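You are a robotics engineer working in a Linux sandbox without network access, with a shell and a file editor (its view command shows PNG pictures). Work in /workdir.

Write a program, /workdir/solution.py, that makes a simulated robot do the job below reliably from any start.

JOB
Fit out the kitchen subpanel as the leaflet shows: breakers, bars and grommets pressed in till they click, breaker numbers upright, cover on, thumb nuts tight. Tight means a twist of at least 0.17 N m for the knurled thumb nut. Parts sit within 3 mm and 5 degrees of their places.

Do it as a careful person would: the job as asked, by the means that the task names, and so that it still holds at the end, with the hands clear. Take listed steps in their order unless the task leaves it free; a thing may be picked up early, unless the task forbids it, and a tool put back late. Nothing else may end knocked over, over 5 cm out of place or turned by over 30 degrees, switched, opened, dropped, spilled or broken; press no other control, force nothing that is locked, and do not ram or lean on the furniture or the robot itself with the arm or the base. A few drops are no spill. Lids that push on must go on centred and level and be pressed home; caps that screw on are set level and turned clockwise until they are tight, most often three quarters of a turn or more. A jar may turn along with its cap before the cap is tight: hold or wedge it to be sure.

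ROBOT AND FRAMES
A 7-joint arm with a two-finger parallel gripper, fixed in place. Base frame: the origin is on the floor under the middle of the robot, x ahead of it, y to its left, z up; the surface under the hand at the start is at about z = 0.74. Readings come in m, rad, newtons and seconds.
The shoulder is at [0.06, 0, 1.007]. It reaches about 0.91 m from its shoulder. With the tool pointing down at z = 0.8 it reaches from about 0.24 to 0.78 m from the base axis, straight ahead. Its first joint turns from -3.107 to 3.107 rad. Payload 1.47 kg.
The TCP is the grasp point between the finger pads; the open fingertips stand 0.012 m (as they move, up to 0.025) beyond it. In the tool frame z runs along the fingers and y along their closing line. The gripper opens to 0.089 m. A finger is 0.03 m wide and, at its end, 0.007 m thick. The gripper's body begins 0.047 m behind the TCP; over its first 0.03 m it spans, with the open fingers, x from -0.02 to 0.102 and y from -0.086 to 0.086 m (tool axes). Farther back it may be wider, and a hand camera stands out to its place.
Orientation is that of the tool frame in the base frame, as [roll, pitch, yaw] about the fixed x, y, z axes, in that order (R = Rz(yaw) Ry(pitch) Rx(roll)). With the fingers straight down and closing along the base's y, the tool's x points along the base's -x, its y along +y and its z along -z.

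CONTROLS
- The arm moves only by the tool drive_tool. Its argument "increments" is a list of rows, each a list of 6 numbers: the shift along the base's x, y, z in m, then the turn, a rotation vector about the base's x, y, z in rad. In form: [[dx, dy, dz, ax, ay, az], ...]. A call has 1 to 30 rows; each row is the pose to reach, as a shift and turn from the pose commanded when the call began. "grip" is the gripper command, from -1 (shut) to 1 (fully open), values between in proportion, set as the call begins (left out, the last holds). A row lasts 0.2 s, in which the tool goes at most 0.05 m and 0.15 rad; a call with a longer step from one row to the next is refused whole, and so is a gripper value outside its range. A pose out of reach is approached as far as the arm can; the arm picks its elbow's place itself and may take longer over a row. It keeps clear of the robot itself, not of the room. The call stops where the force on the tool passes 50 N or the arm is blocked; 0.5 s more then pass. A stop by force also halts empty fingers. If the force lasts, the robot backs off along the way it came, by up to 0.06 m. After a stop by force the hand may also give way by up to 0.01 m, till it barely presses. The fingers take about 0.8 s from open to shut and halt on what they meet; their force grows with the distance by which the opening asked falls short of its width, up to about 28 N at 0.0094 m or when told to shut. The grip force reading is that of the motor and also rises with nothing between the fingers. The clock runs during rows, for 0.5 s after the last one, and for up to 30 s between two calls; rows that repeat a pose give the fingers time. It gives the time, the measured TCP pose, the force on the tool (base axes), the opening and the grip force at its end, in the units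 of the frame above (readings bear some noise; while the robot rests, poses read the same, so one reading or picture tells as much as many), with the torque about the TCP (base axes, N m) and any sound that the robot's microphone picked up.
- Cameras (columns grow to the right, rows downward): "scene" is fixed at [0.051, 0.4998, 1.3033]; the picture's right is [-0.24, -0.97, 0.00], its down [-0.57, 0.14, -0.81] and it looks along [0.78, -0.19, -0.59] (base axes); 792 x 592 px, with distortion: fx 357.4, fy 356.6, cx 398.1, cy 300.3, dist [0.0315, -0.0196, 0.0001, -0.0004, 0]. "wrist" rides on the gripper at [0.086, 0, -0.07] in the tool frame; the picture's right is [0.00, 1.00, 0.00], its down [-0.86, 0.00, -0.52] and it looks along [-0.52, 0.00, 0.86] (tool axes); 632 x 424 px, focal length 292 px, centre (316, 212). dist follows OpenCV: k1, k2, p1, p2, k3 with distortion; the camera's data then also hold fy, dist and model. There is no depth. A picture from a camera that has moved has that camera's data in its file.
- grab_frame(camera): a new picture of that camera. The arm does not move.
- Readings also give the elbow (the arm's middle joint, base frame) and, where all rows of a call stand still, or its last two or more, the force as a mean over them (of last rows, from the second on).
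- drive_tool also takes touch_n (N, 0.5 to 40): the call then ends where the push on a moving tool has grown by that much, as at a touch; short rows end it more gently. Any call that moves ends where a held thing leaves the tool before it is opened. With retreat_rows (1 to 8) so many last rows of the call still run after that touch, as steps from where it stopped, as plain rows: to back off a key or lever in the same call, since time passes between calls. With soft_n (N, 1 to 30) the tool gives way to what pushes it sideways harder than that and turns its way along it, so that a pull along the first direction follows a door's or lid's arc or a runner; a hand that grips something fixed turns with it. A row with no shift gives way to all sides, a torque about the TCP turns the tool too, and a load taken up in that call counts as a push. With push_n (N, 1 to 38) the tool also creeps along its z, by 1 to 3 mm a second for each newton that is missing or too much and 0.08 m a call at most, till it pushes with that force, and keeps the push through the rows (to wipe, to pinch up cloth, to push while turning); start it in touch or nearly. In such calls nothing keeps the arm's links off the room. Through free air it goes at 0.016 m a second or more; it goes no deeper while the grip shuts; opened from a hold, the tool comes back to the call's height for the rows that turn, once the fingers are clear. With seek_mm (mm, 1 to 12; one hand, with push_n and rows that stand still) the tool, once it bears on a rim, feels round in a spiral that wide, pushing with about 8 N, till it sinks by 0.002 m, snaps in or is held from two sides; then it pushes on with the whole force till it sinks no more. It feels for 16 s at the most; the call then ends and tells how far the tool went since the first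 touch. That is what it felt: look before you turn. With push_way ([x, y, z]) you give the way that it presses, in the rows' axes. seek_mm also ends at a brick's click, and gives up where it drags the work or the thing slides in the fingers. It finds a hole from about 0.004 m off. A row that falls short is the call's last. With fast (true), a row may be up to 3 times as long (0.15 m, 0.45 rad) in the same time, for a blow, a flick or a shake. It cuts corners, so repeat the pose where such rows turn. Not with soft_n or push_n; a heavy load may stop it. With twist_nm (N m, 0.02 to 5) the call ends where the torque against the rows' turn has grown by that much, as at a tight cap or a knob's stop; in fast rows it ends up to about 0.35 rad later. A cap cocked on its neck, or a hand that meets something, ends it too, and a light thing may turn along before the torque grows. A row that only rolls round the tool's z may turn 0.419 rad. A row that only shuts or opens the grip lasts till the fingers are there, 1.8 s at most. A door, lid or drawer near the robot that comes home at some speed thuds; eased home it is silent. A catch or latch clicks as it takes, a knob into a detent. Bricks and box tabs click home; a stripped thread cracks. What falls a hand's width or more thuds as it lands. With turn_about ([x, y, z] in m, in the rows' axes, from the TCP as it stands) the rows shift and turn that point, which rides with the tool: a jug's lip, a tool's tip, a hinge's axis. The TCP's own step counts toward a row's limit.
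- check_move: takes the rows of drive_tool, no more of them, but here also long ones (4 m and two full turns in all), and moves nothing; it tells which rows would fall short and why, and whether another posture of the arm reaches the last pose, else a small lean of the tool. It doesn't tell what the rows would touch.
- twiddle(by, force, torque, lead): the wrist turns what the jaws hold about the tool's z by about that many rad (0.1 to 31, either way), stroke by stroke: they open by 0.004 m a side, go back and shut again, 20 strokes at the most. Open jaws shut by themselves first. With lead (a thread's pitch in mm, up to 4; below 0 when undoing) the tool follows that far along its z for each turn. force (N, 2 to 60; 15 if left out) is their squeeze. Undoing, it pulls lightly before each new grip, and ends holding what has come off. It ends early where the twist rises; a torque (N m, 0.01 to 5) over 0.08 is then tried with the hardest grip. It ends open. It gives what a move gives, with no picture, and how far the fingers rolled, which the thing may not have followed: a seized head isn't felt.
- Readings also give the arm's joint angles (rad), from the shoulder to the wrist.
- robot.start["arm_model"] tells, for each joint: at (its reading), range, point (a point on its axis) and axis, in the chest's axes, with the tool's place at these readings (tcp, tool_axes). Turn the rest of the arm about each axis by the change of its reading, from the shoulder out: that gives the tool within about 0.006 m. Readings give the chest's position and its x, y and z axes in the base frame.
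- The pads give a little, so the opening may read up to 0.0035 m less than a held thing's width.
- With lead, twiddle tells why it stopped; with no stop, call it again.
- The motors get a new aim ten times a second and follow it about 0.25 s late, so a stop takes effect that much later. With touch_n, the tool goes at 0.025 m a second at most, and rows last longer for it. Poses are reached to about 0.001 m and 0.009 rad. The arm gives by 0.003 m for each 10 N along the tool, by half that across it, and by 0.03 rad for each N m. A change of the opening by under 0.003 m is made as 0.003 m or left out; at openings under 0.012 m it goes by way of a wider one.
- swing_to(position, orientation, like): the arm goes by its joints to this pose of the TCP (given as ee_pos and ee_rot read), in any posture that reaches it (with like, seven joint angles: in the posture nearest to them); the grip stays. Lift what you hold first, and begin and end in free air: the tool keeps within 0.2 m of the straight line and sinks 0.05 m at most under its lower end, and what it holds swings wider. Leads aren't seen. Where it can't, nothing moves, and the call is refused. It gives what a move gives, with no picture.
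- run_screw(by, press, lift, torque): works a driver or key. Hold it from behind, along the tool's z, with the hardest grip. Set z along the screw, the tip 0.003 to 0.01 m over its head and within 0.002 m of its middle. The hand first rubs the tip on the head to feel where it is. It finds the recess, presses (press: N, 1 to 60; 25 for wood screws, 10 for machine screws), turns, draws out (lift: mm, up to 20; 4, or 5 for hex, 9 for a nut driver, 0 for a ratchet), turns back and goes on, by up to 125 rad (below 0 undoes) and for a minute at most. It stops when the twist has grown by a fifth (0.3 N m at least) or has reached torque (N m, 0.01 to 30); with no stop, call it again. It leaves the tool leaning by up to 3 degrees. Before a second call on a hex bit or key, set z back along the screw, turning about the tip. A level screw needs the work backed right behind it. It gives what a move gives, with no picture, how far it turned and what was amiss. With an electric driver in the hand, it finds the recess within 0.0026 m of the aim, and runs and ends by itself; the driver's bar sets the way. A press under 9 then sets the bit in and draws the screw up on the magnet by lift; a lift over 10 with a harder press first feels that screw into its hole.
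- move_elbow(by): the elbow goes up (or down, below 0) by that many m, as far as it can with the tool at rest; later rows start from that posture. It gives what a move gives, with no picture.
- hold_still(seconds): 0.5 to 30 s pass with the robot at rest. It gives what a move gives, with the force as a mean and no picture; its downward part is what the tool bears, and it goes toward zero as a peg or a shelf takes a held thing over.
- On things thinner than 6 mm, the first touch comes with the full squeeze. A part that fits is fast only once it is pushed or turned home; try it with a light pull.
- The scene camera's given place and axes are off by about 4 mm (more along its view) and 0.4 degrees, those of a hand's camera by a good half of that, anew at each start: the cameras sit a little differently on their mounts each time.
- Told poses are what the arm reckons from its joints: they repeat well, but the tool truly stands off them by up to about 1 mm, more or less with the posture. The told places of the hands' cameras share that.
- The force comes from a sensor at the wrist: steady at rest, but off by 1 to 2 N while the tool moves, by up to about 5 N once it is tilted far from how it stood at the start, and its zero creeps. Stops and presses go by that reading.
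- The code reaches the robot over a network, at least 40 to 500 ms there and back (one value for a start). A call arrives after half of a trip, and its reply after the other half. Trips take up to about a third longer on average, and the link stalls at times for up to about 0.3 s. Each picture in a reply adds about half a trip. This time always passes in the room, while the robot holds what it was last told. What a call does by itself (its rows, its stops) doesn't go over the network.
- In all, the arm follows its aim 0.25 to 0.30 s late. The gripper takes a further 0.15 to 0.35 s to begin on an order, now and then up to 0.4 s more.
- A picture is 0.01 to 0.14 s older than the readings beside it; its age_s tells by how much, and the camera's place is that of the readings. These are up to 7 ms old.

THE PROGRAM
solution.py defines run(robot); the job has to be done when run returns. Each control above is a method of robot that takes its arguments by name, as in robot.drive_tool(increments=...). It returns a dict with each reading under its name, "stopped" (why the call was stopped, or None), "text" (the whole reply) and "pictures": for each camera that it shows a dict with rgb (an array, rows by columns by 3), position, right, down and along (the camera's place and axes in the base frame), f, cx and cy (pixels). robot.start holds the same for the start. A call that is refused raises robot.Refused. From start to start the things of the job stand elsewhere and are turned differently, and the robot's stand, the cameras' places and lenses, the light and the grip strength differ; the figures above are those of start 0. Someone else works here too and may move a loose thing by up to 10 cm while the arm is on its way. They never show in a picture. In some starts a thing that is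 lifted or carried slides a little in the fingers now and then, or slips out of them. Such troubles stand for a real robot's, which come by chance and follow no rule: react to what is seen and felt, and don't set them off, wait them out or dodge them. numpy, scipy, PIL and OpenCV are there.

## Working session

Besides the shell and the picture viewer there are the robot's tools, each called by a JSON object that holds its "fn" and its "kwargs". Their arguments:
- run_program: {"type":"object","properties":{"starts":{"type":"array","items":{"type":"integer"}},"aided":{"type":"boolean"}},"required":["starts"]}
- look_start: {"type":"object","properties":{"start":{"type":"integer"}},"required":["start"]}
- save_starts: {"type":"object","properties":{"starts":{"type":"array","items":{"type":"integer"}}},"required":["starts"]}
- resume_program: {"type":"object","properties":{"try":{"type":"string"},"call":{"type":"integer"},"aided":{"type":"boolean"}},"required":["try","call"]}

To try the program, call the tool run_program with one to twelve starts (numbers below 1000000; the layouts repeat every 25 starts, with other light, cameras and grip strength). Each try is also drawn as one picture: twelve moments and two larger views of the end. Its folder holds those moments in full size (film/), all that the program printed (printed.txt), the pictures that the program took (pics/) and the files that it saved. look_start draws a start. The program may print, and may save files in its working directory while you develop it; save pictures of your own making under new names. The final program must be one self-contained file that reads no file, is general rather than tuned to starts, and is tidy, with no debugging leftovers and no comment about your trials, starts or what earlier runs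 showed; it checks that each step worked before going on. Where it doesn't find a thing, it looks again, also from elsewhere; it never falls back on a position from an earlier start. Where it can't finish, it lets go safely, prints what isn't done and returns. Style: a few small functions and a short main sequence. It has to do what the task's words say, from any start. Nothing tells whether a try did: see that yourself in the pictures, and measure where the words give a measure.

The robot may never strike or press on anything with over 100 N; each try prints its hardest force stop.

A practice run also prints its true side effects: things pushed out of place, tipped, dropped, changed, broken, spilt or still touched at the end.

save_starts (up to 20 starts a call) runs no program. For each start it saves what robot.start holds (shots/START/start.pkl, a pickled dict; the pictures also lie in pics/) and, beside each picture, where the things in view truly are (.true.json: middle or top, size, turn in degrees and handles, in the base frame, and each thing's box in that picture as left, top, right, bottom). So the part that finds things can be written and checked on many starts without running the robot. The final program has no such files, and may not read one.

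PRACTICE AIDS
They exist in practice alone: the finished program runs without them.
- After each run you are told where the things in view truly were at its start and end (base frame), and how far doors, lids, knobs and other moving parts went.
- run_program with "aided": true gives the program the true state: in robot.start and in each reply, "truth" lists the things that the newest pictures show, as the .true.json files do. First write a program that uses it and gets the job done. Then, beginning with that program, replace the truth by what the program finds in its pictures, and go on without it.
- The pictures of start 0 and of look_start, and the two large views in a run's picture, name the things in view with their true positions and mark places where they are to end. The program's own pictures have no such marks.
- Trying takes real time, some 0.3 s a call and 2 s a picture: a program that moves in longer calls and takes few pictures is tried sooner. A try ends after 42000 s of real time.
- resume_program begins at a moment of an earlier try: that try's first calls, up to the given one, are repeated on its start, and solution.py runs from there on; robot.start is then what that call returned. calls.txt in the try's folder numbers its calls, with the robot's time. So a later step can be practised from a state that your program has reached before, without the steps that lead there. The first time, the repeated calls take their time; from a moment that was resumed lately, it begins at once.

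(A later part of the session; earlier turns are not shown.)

```bash
cd /workdir && ls -la && wc -l p*.py && cat build.sh
```

```text
total 312
drwxr-xr-x  8 agent agent  4096 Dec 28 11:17 .
drwxr-xr-x 22 root  root   4096 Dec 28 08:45 ..
drwxr-xr-x  2 agent agent  4096 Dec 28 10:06 __pycache__
-rw-r--r--  1 agent agent  4248 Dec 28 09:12 base.py
-rw-r--r--  1 agent agent    89 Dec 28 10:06 build.sh
-rw-r--r--  1 agent agent   835 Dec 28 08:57 cam.py
-rw-r--r--  1 agent agent  2403 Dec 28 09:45 dev.py
-rw-r--r--  1 agent agent  1424 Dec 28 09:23 fb.py
-rw-r--r--  1 agent agent   996 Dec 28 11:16 lg.py
-rw-r--r--  1 agent agent  2305 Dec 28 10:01 lib.py
-rw-r--r--  1 agent agent  1817 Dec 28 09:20 m1.py
-rw-r--r--  1 agent agent   809 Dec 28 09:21 m2.py
-rw-r--r--  1 agent agent  1274 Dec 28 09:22 m3.py
-rw-r--r--  1 agent agent  1112 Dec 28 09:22 m4.py
-rw-r--r--  1 agent agent  5065 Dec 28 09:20 meas.py
-rw-r--r--  1 agent agent 10377 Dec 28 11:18 p1_models.py
-rw-r--r--  1 agent agent 16237 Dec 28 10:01 p2_vision.py
-rw-r--r--  1 agent agent  7616 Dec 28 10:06 p3_arm.py
-rw-r--r--  1 agent agent  6182 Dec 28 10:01 p4_bench.py
-rw-r--r--  1 agent agent  8300 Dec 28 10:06 p5_plan.py
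-rw-r--r--  1 agent agent  4261 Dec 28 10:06 p6_job.py
drwxr-xr-x  2 agent agent  4096 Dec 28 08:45 pics
drwxr-xr-x 26 agent agent  4096 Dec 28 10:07 runs
drwxr-xr-x 30 agent agent  4096 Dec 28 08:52 shots
-rw-r--r--  1 agent agent 55792 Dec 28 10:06 solution.py
drwxr-xr-x  3 agent agent  4096 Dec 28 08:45 start0
-rw-r--r--  1 agent agent   271 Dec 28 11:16 sv.py
-rw-r--r--  1 agent agent   807 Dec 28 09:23 t1.py
-rw-r--r--  1 agent agent  1640 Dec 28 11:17 t10.py
-rw-r--r--  1 agent agent   761 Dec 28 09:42 t2.py
-rw-r--r--  1 agent agent   466 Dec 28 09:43 t3.py
-rw-r--r--  1 agent agent  1009 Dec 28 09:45 t4.py
-rw-r--r--  1 agent agent  1064 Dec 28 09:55 t5.py
-rw-r--r--  1 agent agent   515 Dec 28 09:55 t6.py
-rw-r--r--  1 agent agent   784 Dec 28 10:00 t7.py
-rw-r--r--  1 agent agent  1389 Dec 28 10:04 t8.py
-rw-r--r--  1 agent agent   798 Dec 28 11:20 t9.py
-rw-r--r--  1 agent agent   709 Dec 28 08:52 tab.py
-rw-r--r--  1 agent agent  1225 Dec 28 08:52 tab2.py
-rw-r--r--  1 agent agent   868 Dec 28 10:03 tp.py
-rw-r--r--  1 agent agent   921 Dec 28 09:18 tri.py
-rw-r--r--  1 agent agent  1476 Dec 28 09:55 ts.py
-rw-r--r--  1 agent agent   921 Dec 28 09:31 tv.py
-rw-r--r--  1 agent agent  1316 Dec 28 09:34 tv2.py
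-rw-r--r--  1 agent agent  1228 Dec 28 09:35 tv3.py
-rw-r--r--  1 agent agent  1744 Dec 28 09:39 tv4.py
-rw-r--r--  1 agent agent  1853 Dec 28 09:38 tv5.py
-rw-r--r--  1 agent agent   774 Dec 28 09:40 tv6.py
drwxr-xr-x  2 agent agent  4096 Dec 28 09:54 v
-rw-r--r--  1 agent agent   440 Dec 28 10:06 x_job.py
-rw-r--r--  1 agent agent   264 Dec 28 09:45 x_survey.py
-rw-r--r--  1 agent agent   754 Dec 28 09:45 x_up.py
  209 p1_models.py
  316 p2_vision.py
  135 p3_arm.py
  122 p4_bench.py
  169 p5_plan.py
  112 p6_job.py
 1063 total
cat p[1-9]_*.py dev.py ${1:-x_job.py} > solution.py && python3 -m py_compile solution.py
```

```bash
cd /workdir && cat p1_models.py p2_vision.py
```

```text
"""Fits out the kitchen subpanel: breakers, bars, grommets, cover and thumb nuts.

Every thing is a few coloured blocks. The wrist camera finds it by those colours and fixes its
pose by the blocks' edges; grips and paths are tested against the same blocks.
Poses are 4 x 4 matrices. Shapes are written in mm; all else is in m, rad and N.
"""
import itertools
from dataclasses import dataclass

import cv2
import numpy as np
from scipy.ndimage import map_coordinates
from scipy.optimize import least_squares
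from scipy.spatial.transform import Rotation

MM = 0.001
TABLE = 0.74
WIDEST = 0.089
X, Y, Z = np.eye(3)
CORNERS = np.array(list(itertools.product((0, 1), repeat=3)))
WOOD, DARK, PALE, GREY, RED, BLUE, YELLOW, GREEN, ANY = range(9)


class Trouble(Exception):
    """A step did not work."""


# ---------------------------------------------------------------- poses

def pose(position=(0, 0, 0), turn=(0, 0, 0)):
    """Pose from a position and a rotation vector or matrix."""
    result = np.eye(4)
    result[:3, :3] = turn if np.ndim(turn) == 2 else Rotation.from_rotvec(turn).as_matrix()
    result[:3, 3] = position
    return result


def apply(frame, points):
    return points @ np.swapaxes(frame[..., :3, :3], -1, -2) + frame[..., None, :3, 3]


def inverse(frame):
    return np.linalg.inv(frame)


def moved(frame, shift=(0, 0, 0), turn=(0, 0, 0)):
    """The frame shifted, and turned about its own origin, in base axes."""
    return pose(frame[:3, 3] + shift, Rotation.from_rotvec(turn).as_matrix() @ frame[:3, :3])


def offset(start, goal):
    """Shift and rotation vector that take start to goal."""
    turn = Rotation.from_matrix(goal[:3, :3] @ start[:3, :3].T).as_rotvec()
    return np.r_[goal[:3, 3] - start[:3, 3], turn]


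def norm(vectors):
    return np.linalg.norm(vectors, axis=-1)


def grid(*axes):
    return np.stack(np.meshgrid(*axes, indexing="ij"), -1).reshape(-1, len(axes))


# ---------------------------------------------------------------- shapes

class Shape:
    """Blocks (x0, x1, y0, y1, z0, z1, colour), of which the first `sharp` have visible edges,
    and rings (x, y, z, axis, radius). The origin is the middle of the underside. `rests` are the
    axes that may point up, `fold` is how often it repeats in a turn about z, `key` its main colour."""

    def __init__(self, blocks, rings=(), sharp=None, spacing=3, rests=(Z,), odd=(), fold=1, key=GREY):
        self.rests, self.odd, self.key = rests, odd, key
        self.twins = np.array([pose(turn=Z * 2 * np.pi * k / fold) for k in range(fold)])
        blocks = np.array(blocks, float)
        self.blocks = np.sort(blocks[:, :6].reshape(-1, 3, 2)).transpose(0, 2, 1) * MM
        self.centres, self.halves = self.blocks.mean(1), np.diff(self.blocks, axis=1)[:, 0] / 2
        self.colours = blocks[:, 6].astype(int)
        self.corners = self.blocks[:, :1] + CORNERS * np.diff(self.blocks, axis=1)
        self.bounds = np.array([self.blocks.min((0, 1)), self.blocks.max((0, 1))])
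        self.middle = self.bounds.mean(0)
        self.size = norm(self.bounds[1] - self.bounds[0])
        edges = []
        for corners in self.corners[:sharp]:
            for a, b in itertools.combinations(corners, 2):
                count = int(norm(b - a) / (spacing * MM))
                if np.count_nonzero(b - a) == 1:
                    edges += [(a + (b - a) * (i + 0.5) / count, b - a) for i in range(count)]
        self.straight = len(edges)
        for *centre, axis, radius in rings:
            u, v = np.roll(np.eye(3), -axis, 0)[1:] * radius * MM
            for a in np.linspace(0, 2 * np.pi, int(8 + 2.5 * radius), endpoint=False):
                edges.append((np.array(centre) * MM + u * np.cos(a) + v * np.sin(a),
                              v * np.cos(a) - u * np.sin(a)))
        self.edges, self.tangents = np.array(edges).reshape(-1, 2, 3).transpose(1, 0, 2)

    def resting(self, up, place, yaw):
        """Pose on a level surface, with the axis `up` upward and the middle over `place`."""
        side = np.roll(np.abs(up), 1)
        frame = pose(turn=Z * yaw) @ pose(turn=np.array([side, np.cross(up, side), up]))
        frame[:3, 3] = place - frame[:3, :3] @ self.middle
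        frame[2, 3] = place[2] - (self.bounds @ up).min()
        return frame


def breaker_shape(colour, half):
    toggle = 5 if half < 20 else half - 2
    return Shape([(-half, half, -37.5, 37.5, 0, 38, DARK), (-half, half, -22.5, 22.5, 38, 53, colour),
                  (1 - half, half - 1, -21, -3, 53, 53.2, PALE), (-toggle, toggle, 10, 17, 53, 62, DARK),
                  (3 - half, half - 3, 1, 20, 53, 53.1, DARK)],
                 [(x, y, z, 0, 2) for x in (-half, half) for y, z in ((28, 28), (-28, 10))], sharp=4,
                 rests=(Z, X, -X), odd=(Y, -Y), key=colour)


def bar_shape(colour, metal):
    screws = range(-25, 26, 10)
    return Shape([(-35, 35, -7, 7, 0, 20, colour), (-33, 33, -5, 5, 20, 29, metal)]
                 + [(x - 2.6, x + 2.6, -2.6, 2.6, 29, 30, PALE) for x in screws],
                 [(x, *ring) for x in screws for ring in ((-5, 24.5, 1, 2), (5, 24.5, 1, 2), (0, 30, 2, 3))],
                 sharp=2, spacing=2, rests=(Z, Y), odd=(-Z,), fold=2, key=GREEN if colour == GREEN else GREY)


def panel_shape():
    blocks = [(x - 6.2, x + 6.2, -0.2, 50.2, 22, 22.1, WOOD) for x in range(-70, 71, 28)]
    blocks += [(-115, 115, 87, 90, 12, 61.8, GREY), (-115, 115, -90, -87, 12, 38, GREY),
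               (-44, 44, -90, -87, 38, 61.8, GREY), (-115, 115, -90, 90, 12, 15, GREY),
               (-85.5, 85.5, -16, 66, 15, 22, DARK)]
    for s in (-1, 1):
        colour = GREEN if s > 0 else GREY
        blocks += [(s * 112, s * 115, -90, 90, 12, 61.8, GREY), (s * 66, s * 115, -90, -87, 38, 61.8, GREY),
                   (s * 83.3, s * 85.5, -16, 66, 22, 30, DARK), (-85.5, 85.5, 25 + s * 39, 25 + s * 41, 22, 30, DARK)]
        for k in (-1, 1):
            blocks += [(s * 9.8, s * 86.2, k * 8.2 - 50, k * 10.2 - 50, 15, 22, colour),
                       (s * 48 + k * 36.2, s * 48 + k * 38.2, -60.2, -39.8, 15, 22, colour)]
    sharp = len(blocks)
    blocks += [(x - 0.8, x + 0.8, -14, 64, 22, 30, DARK) for x in (-28, 0, 28, 56)]
    blocks += [(x - r, x + r, -45 - r, -45 + r, 15, z, GREY) for x in (-102, 102) for r, z in ((5.5, 62), (2, 76))]
    blocks += [(-140, 140, -106, 106, 0, 12, WOOD)]
    return Shape(blocks, [(x, -45, 76.6, 2, 2.3) for x in (-102, 102)], sharp, spacing=6)


PANEL = panel_shape()
GROMMET = Shape([(-15, 15, -8.2, -2.7, 0, 28, DARK), (-15, 15, 2.7, 8.2, 0, 28, DARK),
                 (-9.8, 9.8, -2.7, 2.7, 4, 28, DARK)],
                [(0, y, 15.7, 1, r) for y in (-8.4, 8.4) for r in (6, 9)], spacing=1.5,
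                rests=(Y, Z, -Z, X), fold=2)
NUT = Shape([(-x, x, -y, y, *z) for x, y in ((12, 3), (10.5, 6.5), (6.5, 10.5), (3, 12))
             for z in ((0, 15, ANY), (15, 16, GREY))] + [(-2, 2, -2, 2, 16, 16.1, DARK)],
            [(0, 0, 16, 2, r) for r in (2.9, 3, 12.8)], sharp=0, odd=(X,), fold=12)
COVER = Shape([(-118, 118, -93, 0.8, 0, 2, GREY), (-118, 118, 49.2, 93, 0, 2, GREY),
               (-118, -84, 0.8, 49.2, 0, 2, GREY), (84, 118, 0.8, 49.2, 0, 2, GREY),
               (-84.2, 84.2, 56, 72, 2, 2.1, PALE), (-24.6, 24.6, -31.7, -20.3, 2, 23.5, DARK)],
              [(x, -45, 2, 2, 4.1) for x in (-102, 102)], spacing=4)
LEAFLET = Shape([(-210, 210, 0, 1, 0, 282, GREY)]
                + [(-208, 208, y, y + 60, 0, z, ANY) for y, z in ((1, 280), (61, 210), (121, 140))],
                sharp=1, spacing=8)
LINK = Shape([(-45, 45, -45, 45, -45, 45, ANY)], sharp=0)

# Zones to keep out of, in the panel's frame: the kits on either side and the cover's rails, the room
# that the leaflet may take till it has been seen, and the layer in which loose things lie.
NEIGHBOURS = Shape([(475, 1200, -125, 35, 0, 45, ANY), (555, 1200, -140, 170, 0, 45, ANY),
                    (615, 1200, -140, 170, 0, 200, ANY),
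                    (555, 1200, 165, 450, 0, 285, ANY), (-555, -1200, 40, 450, 0, 130, ANY),
                    (182, 398, -140, 30, 0, 12, ANY)], sharp=0)
BEHIND_PANEL = Shape([(-300, 300, 140, 450, 0, 180, ANY), (-300, 300, 200, 450, 180, 280, ANY)], sharp=0)
LOW_LAYER = Shape([(-2000, 2000, -2000, 2000, -500, 58, ANY)], sharp=0)


@dataclass(eq=False)
class Part:
    """`seat` is its place in the panel. To fit it, the fingers close across its y, `width` apart,
    with their tips at `tips`. To move it about they take one of the blocks `handles`."""
    name: str
    shape: Shape
    seat: tuple
    tips: tuple
    width: float
    handles: list
    entry: float
    frame: np.ndarray = None
    fitted: bool = False

    def __post_init__(self):
        self.seat, self.tips = pose(np.array(self.seat) * MM), np.array(self.tips) * MM
        self.width, self.entry = self.width * MM, self.entry * MM
        self.handles = np.reshape(self.handles, (-1, 3, 2)).transpose(0, 2, 1) * MM

    @property
    def middle(self):
        return apply(self.frame, self.shape.middle[None])[0]


def parts_in_order():
    """What the leaflet shows, step by step. The panel's x is to the right, its y to the back."""
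    breakers = [Part(f"{name} breaker", breaker_shape(colour, half), (x, 25, 22), (0, 0, 41), 45,
                     [(-half, half, -37.5, 37.5, 0, 38), (-half, half, -22.5, 7.5, 0, 53.2),
                      (-half, half, -22.5, 22.5, 38, 53)], 8)
                for name, colour, half, x in (("grey", GREY, 26, -56), ("left red", RED, 12, -14), ("blue", BLUE, 12, 14),
                                              ("right red", RED, 12, 42), ("yellow", YELLOW, 12, 70))]
    bars = [Part(f"{name} bar", bar_shape(colour, metal), (x, -50, 15), (0, 0, 12), 14,
                 [(-35, 35, -7, 7, 0, 20), (-33, 33, -5, 5, 0, 30)], 7)
            for name, colour, metal, x in (("white", PALE, GREY, -48), ("green", GREEN, YELLOW, 48))]
    sides = (("left", -1), ("right", 1))
    grommets = [Part(f"{name} grommet", GROMMET, (55 * s, -88.5, 34), (0, 0, 12), 16.4,
                     [(-15, 15, -8.2, 8.2, 0, 28)], 28) for name, s in sides]
    cover = Part("cover", COVER, (0, 0, 62), (0, -26, 6), 12, [], 22)
    nuts = [Part(f"{name} nut", NUT, (102 * s, -45, 64), (0, 0, 4), 25, [(-12.5, 12.5, -12.5, 12.5, 0, 16)], 13)
            for name, s in sides]
    return breakers + bars + grommets + [cover] + nuts


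# ---------------------------------------------------------------- seeing

def reach_of_tips(opening):
    """How far the fingertips stand beyond the TCP."""
    return np.sqrt(0.055 ** 2 - (opening / 2 - 0.009) ** 2) - 0.0299


def hand_shape(opening):
    tip, pad = reach_of_tips(opening) / MM, opening / 2 / MM
    steps = ((7, 0, 20, 15), (12, 20, 36, 15), (24, 36, 48, 17), (42, 48, 78, 17))
    blocks = [(-x, x, s * pad, s * (pad + y), tip - a, tip - b, DARK) for s in (-1, 1) for y, a, b, x in steps]
    blocks += [(-24, 24, -55, 55, -47, -100, PALE), (-38, 38, -50, 50, -100, -150, PALE),
               (-53, -30, -38, 38, -78, -120, DARK), (75, 103, -22, 22, -62, -85, DARK),
               (85, 114, -22, 22, -78, -100, DARK), (-45, 45, -45, 45, -150, -290, PALE)]
    return Shape(blocks, sharp=0)


def cast(shape, frame, eye, rays):
    """Multiples of the rays at which they meet the shape, and a code for the face met."""
    eye, rays = apply(inverse(frame), eye[None]), rays @ frame[:3, :3] + 1e-12
    a, b = (shape.blocks.transpose(1, 0, 2)[:, None] - eye) / rays[:, None]
    enter = np.minimum(a, b)
    depth = enter.max(2)
    depth[(depth > np.maximum(a, b).min(2)) | (depth < 0)] = 1e3
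    each, block = np.arange(len(rays)), depth.argmin(1)
    return depth[each, block], 3 * shape.colours[block] + enter[each, block].argmax(1)


def ramp(values, low, high):
    return np.clip((values - low) / (high - low), 0, 1)


def tones(rgb):
    """Lightness, redness and blueness of each pixel, and of the well lit wood among them."""
    log = np.log(cv2.GaussianBlur(rgb, (0, 0), 0.7) + 12)
    light, red, blue = channels = np.array([log[..., 1], log[..., 0] - log[..., 1], log[..., 2] - log[..., 1]])
    wood = (red > 0.03) & (red < 0.33) & (blue < -0.15) & (blue > -0.6) & (light > 4.2)
    if wood.sum() < 500:
        wood = light >= np.median(light)
    return channels, np.median(channels[:, wood & (light >= np.median(light[wood]))], axis=1)


def colour_maps(rgb, tint):
    """For each colour class, how well each pixel fits it (-1 to 1), with the wood's tint as a reference."""
    channels, wood = tones(rgb)
    light, red, blue = channels - np.r_[wood[0], wood[1:] if tint is None else tint][:, None, None]
    maps = np.zeros(rgb.shape[:2] + (8,), np.float32)
    maps[..., RED] = ramp(red - 0.3 * np.maximum(-blue, 0), 0.3, 0.5) * ramp(blue, -0.2, 0)
    maps[..., BLUE] = ramp(blue - red, 0.65, 1)
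    maps[..., YELLOW] = ramp(-blue, 0.08, 0.26) * ramp(red, 0.28, 0.18)
    maps[..., GREEN] = ramp(-red, 0.2, 0.38) * ramp(blue, 0.25, 0.1)
    plain = 1 - maps.max(2)
    maps[..., GREY] = plain * np.maximum(ramp(blue - red, 0.12, 0.28), ramp(-light, 1.15, 1.45))
    maps[..., DARK] = maps[..., GREY] * ramp(-light, 0.15, 0.5)
    maps[..., PALE] = maps[..., GREY] * ramp(-light, 0.85, 0.45)
    maps[..., WOOD] = plain - maps[..., GREY]
    return 2 * maps - 1


class View:
    """A picture, with the blocks of the hand left out of it."""

    def __init__(self, picture, mount, hand=None, tint=None):
        self.rgb = picture["rgb"].astype(np.float32)
        axes = np.column_stack([picture[k] for k in ("right", "down", "along")])
        self.told = pose(picture["position"], Rotation.from_matrix(axes).as_matrix())
        self.focal, self.centre = picture["f"], np.array([picture["cx"], picture["cy"]]) - 0.5
        self.mount(mount)
        self.free = np.ones(self.rgb.shape[:2], np.float32)
        if hand:
            for corners in hand[0].corners[:8]:
                outline = cv2.convexHull(self.project(apply(hand[1], corners)).astype(np.int32))
                cv2.fillConvexPoly(self.free, outline, 0)
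            self.free = cv2.erode(self.free, np.ones((7, 7)))
        self.maps = colour_maps(self.rgb, tint) * self.free[..., None]

    def mount(self, correction):
        self.camera = self.told @ correction
        self.eye = self.camera[:3, 3]

    def project(self, points):
        local = (points - self.eye) @ self.camera[:3, :3]
        pixels = local[..., :2] / np.maximum(local[..., 2:], 0.005) * self.focal + self.centre
        return np.clip(pixels, -3000, 3000)

    def rays(self, pixels):
        return np.c_[(pixels - self.centre) / self.focal, np.ones(len(pixels))] @ self.camera[:3, :3].T

    def onto(self, points, height):
        """Where the lines of sight through the points meet a level plane."""
        rays = points - self.eye
        return self.eye + rays * (height - self.eye[2]) / np.minimum(rays[..., 2:], -0.01)

    def shown(self, points, others):
        """Which of the points are in the picture and not hidden."""
        result = map_coordinates(self.free, self.project(points).T[::-1], order=0) > 0
        rays = points - self.eye
        for shape, frame in others:
            aside = norm(np.cross(rays, apply(frame, shape.middle[None]) - self.eye)) / norm(rays)
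            near = np.flatnonzero(result & (aside < shape.size / 2))
            result[near] = cast(shape, frame, self.eye, rays[near])[0] > 0.99
        return result

    def colours(self, points, others):
        """The colour maps at a grid of points; zero where those are hidden."""
        pixels = self.project(points)
        maps = np.dstack([sample(self.maps[..., :4], pixels), sample(self.maps[..., 4:], pixels)])
        return maps * self.shown(points.reshape(-1, 3), others).reshape(*points.shape[:2], 1)


def sample(image, pixels):
    return cv2.remap(image, np.float32(pixels), None, cv2.INTER_LINEAR)


def stencil(view, shape, frame, centre, cells, step):
    """Weights of the colours that the thing, with bare wood round it, would show from above."""
    corners = apply(frame, shape.corners)
    outlines = (view.onto(corners, centre[2]) - centre)[..., 1::-1] / step + (cells - 1) / 2
    labels = np.full((cells, cells), 255, np.uint8)
    order = corners[..., 2].max(1) - (shape.colours == ANY) + 0.01 * -norm(corners.mean(1) - view.eye)
    for k in np.argsort(order):
        hull = cv2.convexHull((outlines[k] * 16).astype(np.int32))
        cv2.fillConvexPoly(labels, hull, int(shape.colours[k]), shift=4)
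    near = cv2.dilate(np.uint8(labels < 255), np.ones((5, 5))) > 0
    weights = np.float32(labels[..., None] == np.arange(8))
    weights[..., WOOD] += near & (labels == 255)
    weights /= np.sqrt(weights.sum((0, 1)) + 30)
    return weights / weights.sum()


def match(view, shape, frames, radius, others):
    """Slides each pose over the picture by up to radius: (score, pose), the best first."""
    step = max(shape.size / 45, 1.3 * MM)
    corners = np.array([apply(frame, shape.corners) for frame in frames]).reshape(-1, 3)
    centre = (corners.min(0) + corners.max(0)) / 2
    span = min(np.abs(view.onto(corners, centre[2]) - centre).max(), 1.5 * shape.size)
    cells, slack = 2 * int(span / step) + 7, int(radius / step)
    axis = np.arange(-(cells // 2) - slack, cells // 2 + slack + 1) * step
    maps = view.colours(centre + grid(axis, axis, [0]).reshape(len(axis), -1, 3), others)
    colours = sorted({WOOD, *shape.colours} - {ANY})
    maps, found = np.ascontiguousarray(maps[..., colours]), []
    for frame in frames:
        weights = np.ascontiguousarray(stencil(view, shape, frame, centre, cells, step)[..., colours])
        _, score, _, (j, i) = cv2.minMaxLoc(cv2.matchTemplate(maps, weights, cv2.TM_CCORR))
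        found.append((score, moved(frame, np.array([i - slack, j - slack, 0]) * step)))
    return sorted(found, key=lambda item: -item[0])


def visible_edges(view, shape, frame, others):
    """Points on the edges that should show, their pixels and the edges' normals in the picture."""
    points = apply(frame, shape.edges)
    pixels = view.project(points)
    along = view.project(apply(frame, shape.edges + 0.01 * shape.tangents)) - pixels
    normals = along[:, ::-1] * [-1, 1] / (norm(along)[:, None] + 1e-9)
    depth = (points - view.eye) @ view.camera[:3, 2]
    (a, face_a), (b, face_b) = (cast(shape, frame, view.eye, view.rays(pixels + s * normals)) for s in (-0.3, 0.3))
    differ = (face_a != face_b) | (np.abs(a - b) > 4 * MM)
    differ[shape.straight:] = True
    keep = differ & (np.minimum(a, b) > depth - 1.2 * MM) & view.shown(points, others)
    keep &= (np.abs(pixels - view.centre) < view.centre - 4).all(1)
    return points[keep], pixels[keep], normals[keep]


def contrast(view, pixels, normals, radius):
    """Steps across each edge, in pixels, and the picture's gradient and relative contrast there."""
    steps = np.arange(-radius - 0.5, radius + 0.6, 0.25)
    line = pixels[:, None] + steps[:, None] * normals[:, None]
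    along = normals[:, None, ::-1] * [-1, 1]
    values = sum(cv2.remap(view.rgb, np.float32(line + s * along), None, cv2.INTER_CUBIC,
                           borderMode=cv2.BORDER_REPLICATE) for s in (-1.2, 0, 1.2)) / 3
    slope = norm(values[:, 4:] - values[:, :-4])
    strength = slope / (values[:, 2:-2].mean(2) + 40)
    return steps[2:-2], slope, strength ** 2 / (strength ** 2 + 0.09 ** 2)


def edge_rates(view, points, normals, pivot):
    """Pixels by which each edge moves along its normal with a shift, and a turn about the pivot."""
    local = (points - view.eye) @ view.camera[:3, :3]
    rates = np.c_[normals, -(normals * local[:, :2]).sum(1) / local[:, 2]] * view.focal / local[:, 2:]
    rates = rates @ view.camera[:3, :3].T
    return np.c_[rates, np.cross(points - pivot, rates)]


def edge_errors(view, pixels, normals, radius):
    """Distance to the nearest clear edge in the picture, and a weight for it."""
    steps, slope, strength = contrast(view, pixels, normals, radius + 0.5)
    peaks = (slope[:, 1:-1] > slope[:, :-2]) & (slope[:, 1:-1] >= slope[:, 2:])
    merit = peaks * strength[:, 1:-1] / (1 + (2 * steps[1:-1] / radius) ** 2)
    each, k = np.arange(len(pixels)), merit.argmax(1) + 1
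    before, at, after = slope[each, k - 1], slope[each, k], slope[each, k + 1]
    errors = steps[k] + np.clip(0.125 * (after - before) / np.maximum(2 * at - before - after, 1e-6), -0.2, 0.2)
    return errors, merit.max(1)


def fit(view, shape, frame, freedom, others=()):
    """Lays the shape's edges on the picture's. The columns of freedom are the shifts and turns
    (about its middle) by which the pose may be off. Gives the share of edges met, and the pose."""
    random = np.random.default_rng(0)
    gone = np.zeros(freedom.shape[1])
    centred = pose(shape.middle)
    start, result = frame @ centred, frame
    for stage in range(5):
        points, pixels, normals = visible_edges(view, shape, result, others)
        if len(points) < 12:
            return 0, frame
        rates = edge_rates(view, points, normals, (result @ centred)[:3, 3]) @ freedom
        if stage == 0:
            radius = int(np.clip(2.5 * np.percentile(norm(rates), 80), 2, 40))
            steps, _, strength = contrast(view, pixels, normals, radius)
            for spread in (1.2, 0.6, 0.3, 0.12):
                blur = cv2.GaussianBlur(np.float32(strength), (0, 1), max(0.25 * radius * spread, 0.1) * 1.5)
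                trials = gone + spread * random.normal(size=(700, len(gone)))
                trials[0] = gone
                index = np.clip(np.rint((trials @ rates.T - steps[0]) * 4), 0, len(steps) - 1).astype(int)
                merit = blur[np.arange(len(points)), index].mean(1) - 0.004 * (trials ** 2).sum(1)
                gone = trials[merit.argmax()]
        else:
            errors, weights = edge_errors(view, pixels, normals, 2.5 if stage < 3 else 1.5)
            weighted = rates.T * weights
            gone = gone + np.linalg.solve(weighted @ rates + np.eye(len(gone)), weighted @ errors - gone)
        change = freedom @ gone
        result = moved(start, change[:3], change[3:]) @ inverse(centred)
    return (weights.sum() + 6) / (len(weights) + 20), result


def best_of(found):
    return max(found, key=lambda item: item[0], default=(0, None))


def sliding(shift, turn):
    """Freedom of a thing that rests on a level surface."""
    return np.diag([shift, shift, 0.3 * MM, 0.001, 0.001, turn])


def calibrate(views, panel):
    """The panel's pose and the camera's seat on its mount that fit all the views together."""
    marks = []
    for view in views:
        _, own = fit(view, PANEL, panel, np.diag([3 * MM, 3 * MM, 2 * MM, 0.003, 0.003, 0.012]))
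        points, pixels, normals = visible_edges(view, PANEL, own, ())
        if len(points) < 100:
            continue
        errors, weights = edge_errors(view, pixels, normals, 1.5)
        marks.append((view, apply(inverse(own), points), pixels + errors[:, None] * normals,
                      normals * weights[:, None]))
    spread = np.array([10 * MM, 10 * MM, 2 * MM, 0.001, 0.001, 0.05] + [2 * MM] * 3 + [0.004] * 3)

    def residuals(scaled):
        shift, turn, *seat = (scaled * spread).reshape(4, 3)
        misses = [scaled]
        for view, points, pixels, normals in marks:
            view.mount(pose(*seat))
            misses.append(((view.project(apply(moved(panel, shift, turn), points)) - pixels) * normals).sum(1))
        return np.concatenate(misses)

    shift, turn, *seat = (least_squares(residuals, np.zeros(12), loss="soft_l1", f_scale=0.4).x * spread).reshape(4, 3)
    return moved(panel, shift, turn), pose(*seat)


def blobs(view, shape, panel, others):
    """(strength, place) of the patches round the panel that have about the shape's colour and size."""
    step = 4 * MM
    points = apply(panel, grid(np.arange(-0.55, 0.47, step), np.arange(-0.19, 0.45, step), [10 * MM]))
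    points = points.reshape(255, -1, 3)
    patch = np.maximum(view.colours(points, others)[..., shape.key], 0)
    width = min(shape.size / 6, 0.03) / step
    blob = cv2.GaussianBlur(patch, (0, 0), width) - cv2.GaussianBlur(patch, (0, 0), 2.5 * width)
    peaks = (blob == cv2.dilate(blob, np.ones((9, 9)))) & (blob > 0.04)
    return zip(blob[peaks], points[peaks] - 10 * MM * Z)


def recognise(view, shape, place, radius, others):
    """The best (score, pose) for the shape at rest within radius of the place."""
    yaws = np.radians(np.arange(0, 360, 12))
    best = (0, None)
    for rests, doubt in ((shape.rests, 0), (shape.odd, 0.1)):
        frames = [shape.resting(up, place, yaw) for up in rests
                  for yaw in (yaws[:len(yaws) // len(shape.twins)] if up[2] else yaws)]
        found = match(view, shape, frames, radius, others) if frames and best[0] < 0.6 else []
        tried = []
        for score, frame in found:
            if score > max(0.1, found[0][0] - 0.15) and len(tried) < 12 and all(
                    norm(offset(frame, other)[3:]) > 0.5 for other in tried):
                tried.append(frame)
                score, frame = confirm(view, shape, frame, others)
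                best = best_of([best, (score - doubt, frame)])
    return best


def confirm(view, shape, frame, others, shift=3 * MM, turn=0.1):
    """Refines a pose, and scores it by both edges and colours."""
    edges, frame = fit(view, shape, frame, sliding(shift, turn), others)
    return (edges + match(view, shape, [frame], 0, others)[0][0]) / 2, frame


def glimpse_panel(view):
    """(score, rough pose) of the panel, known from afar by its six copper strips."""
    def detail(image):
        return np.float32(image) - cv2.GaussianBlur(np.float32(image), (0, 0), 4)

    step = 3 * MM
    points = grid(np.arange(-100, 300) * step, np.arange(-266, 266) * step, [TABLE + 22 * MM]).reshape(400, -1, 3)
    red, _, blue = cv2.split(sample(view.rgb, view.project(points)))
    warmth = np.clip(detail((red - blue) / (red + blue + 20)), -0.12, 0.12)
    found = []
    for yaw in np.radians(np.arange(-90, 90, 3)):
        x, y, _ = apply(pose(turn=-Z * yaw), grid(*[np.arange(-35, 36) * 3] * 2, [0])).T.reshape(3, 71, 71)
        strips = detail((abs(x % 28 - 14) < 6) & (abs(x) < 84) & (abs(y) < 25))
        _, score, _, (j, i) = cv2.minMaxLoc(cv2.matchTemplate(warmth, strips, cv2.TM_CCORR))
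        frame = pose(points[i + 35, j + 35], Z * yaw)
        if frame[:2, 1] @ frame[:2, 3] < 0:
            frame = moved(frame, turn=Z * np.pi)
        found.append((score / (strips ** 2).sum(), frame @ pose(np.array([0, -25, -22]) * MM)))
    return best_of(found)
```

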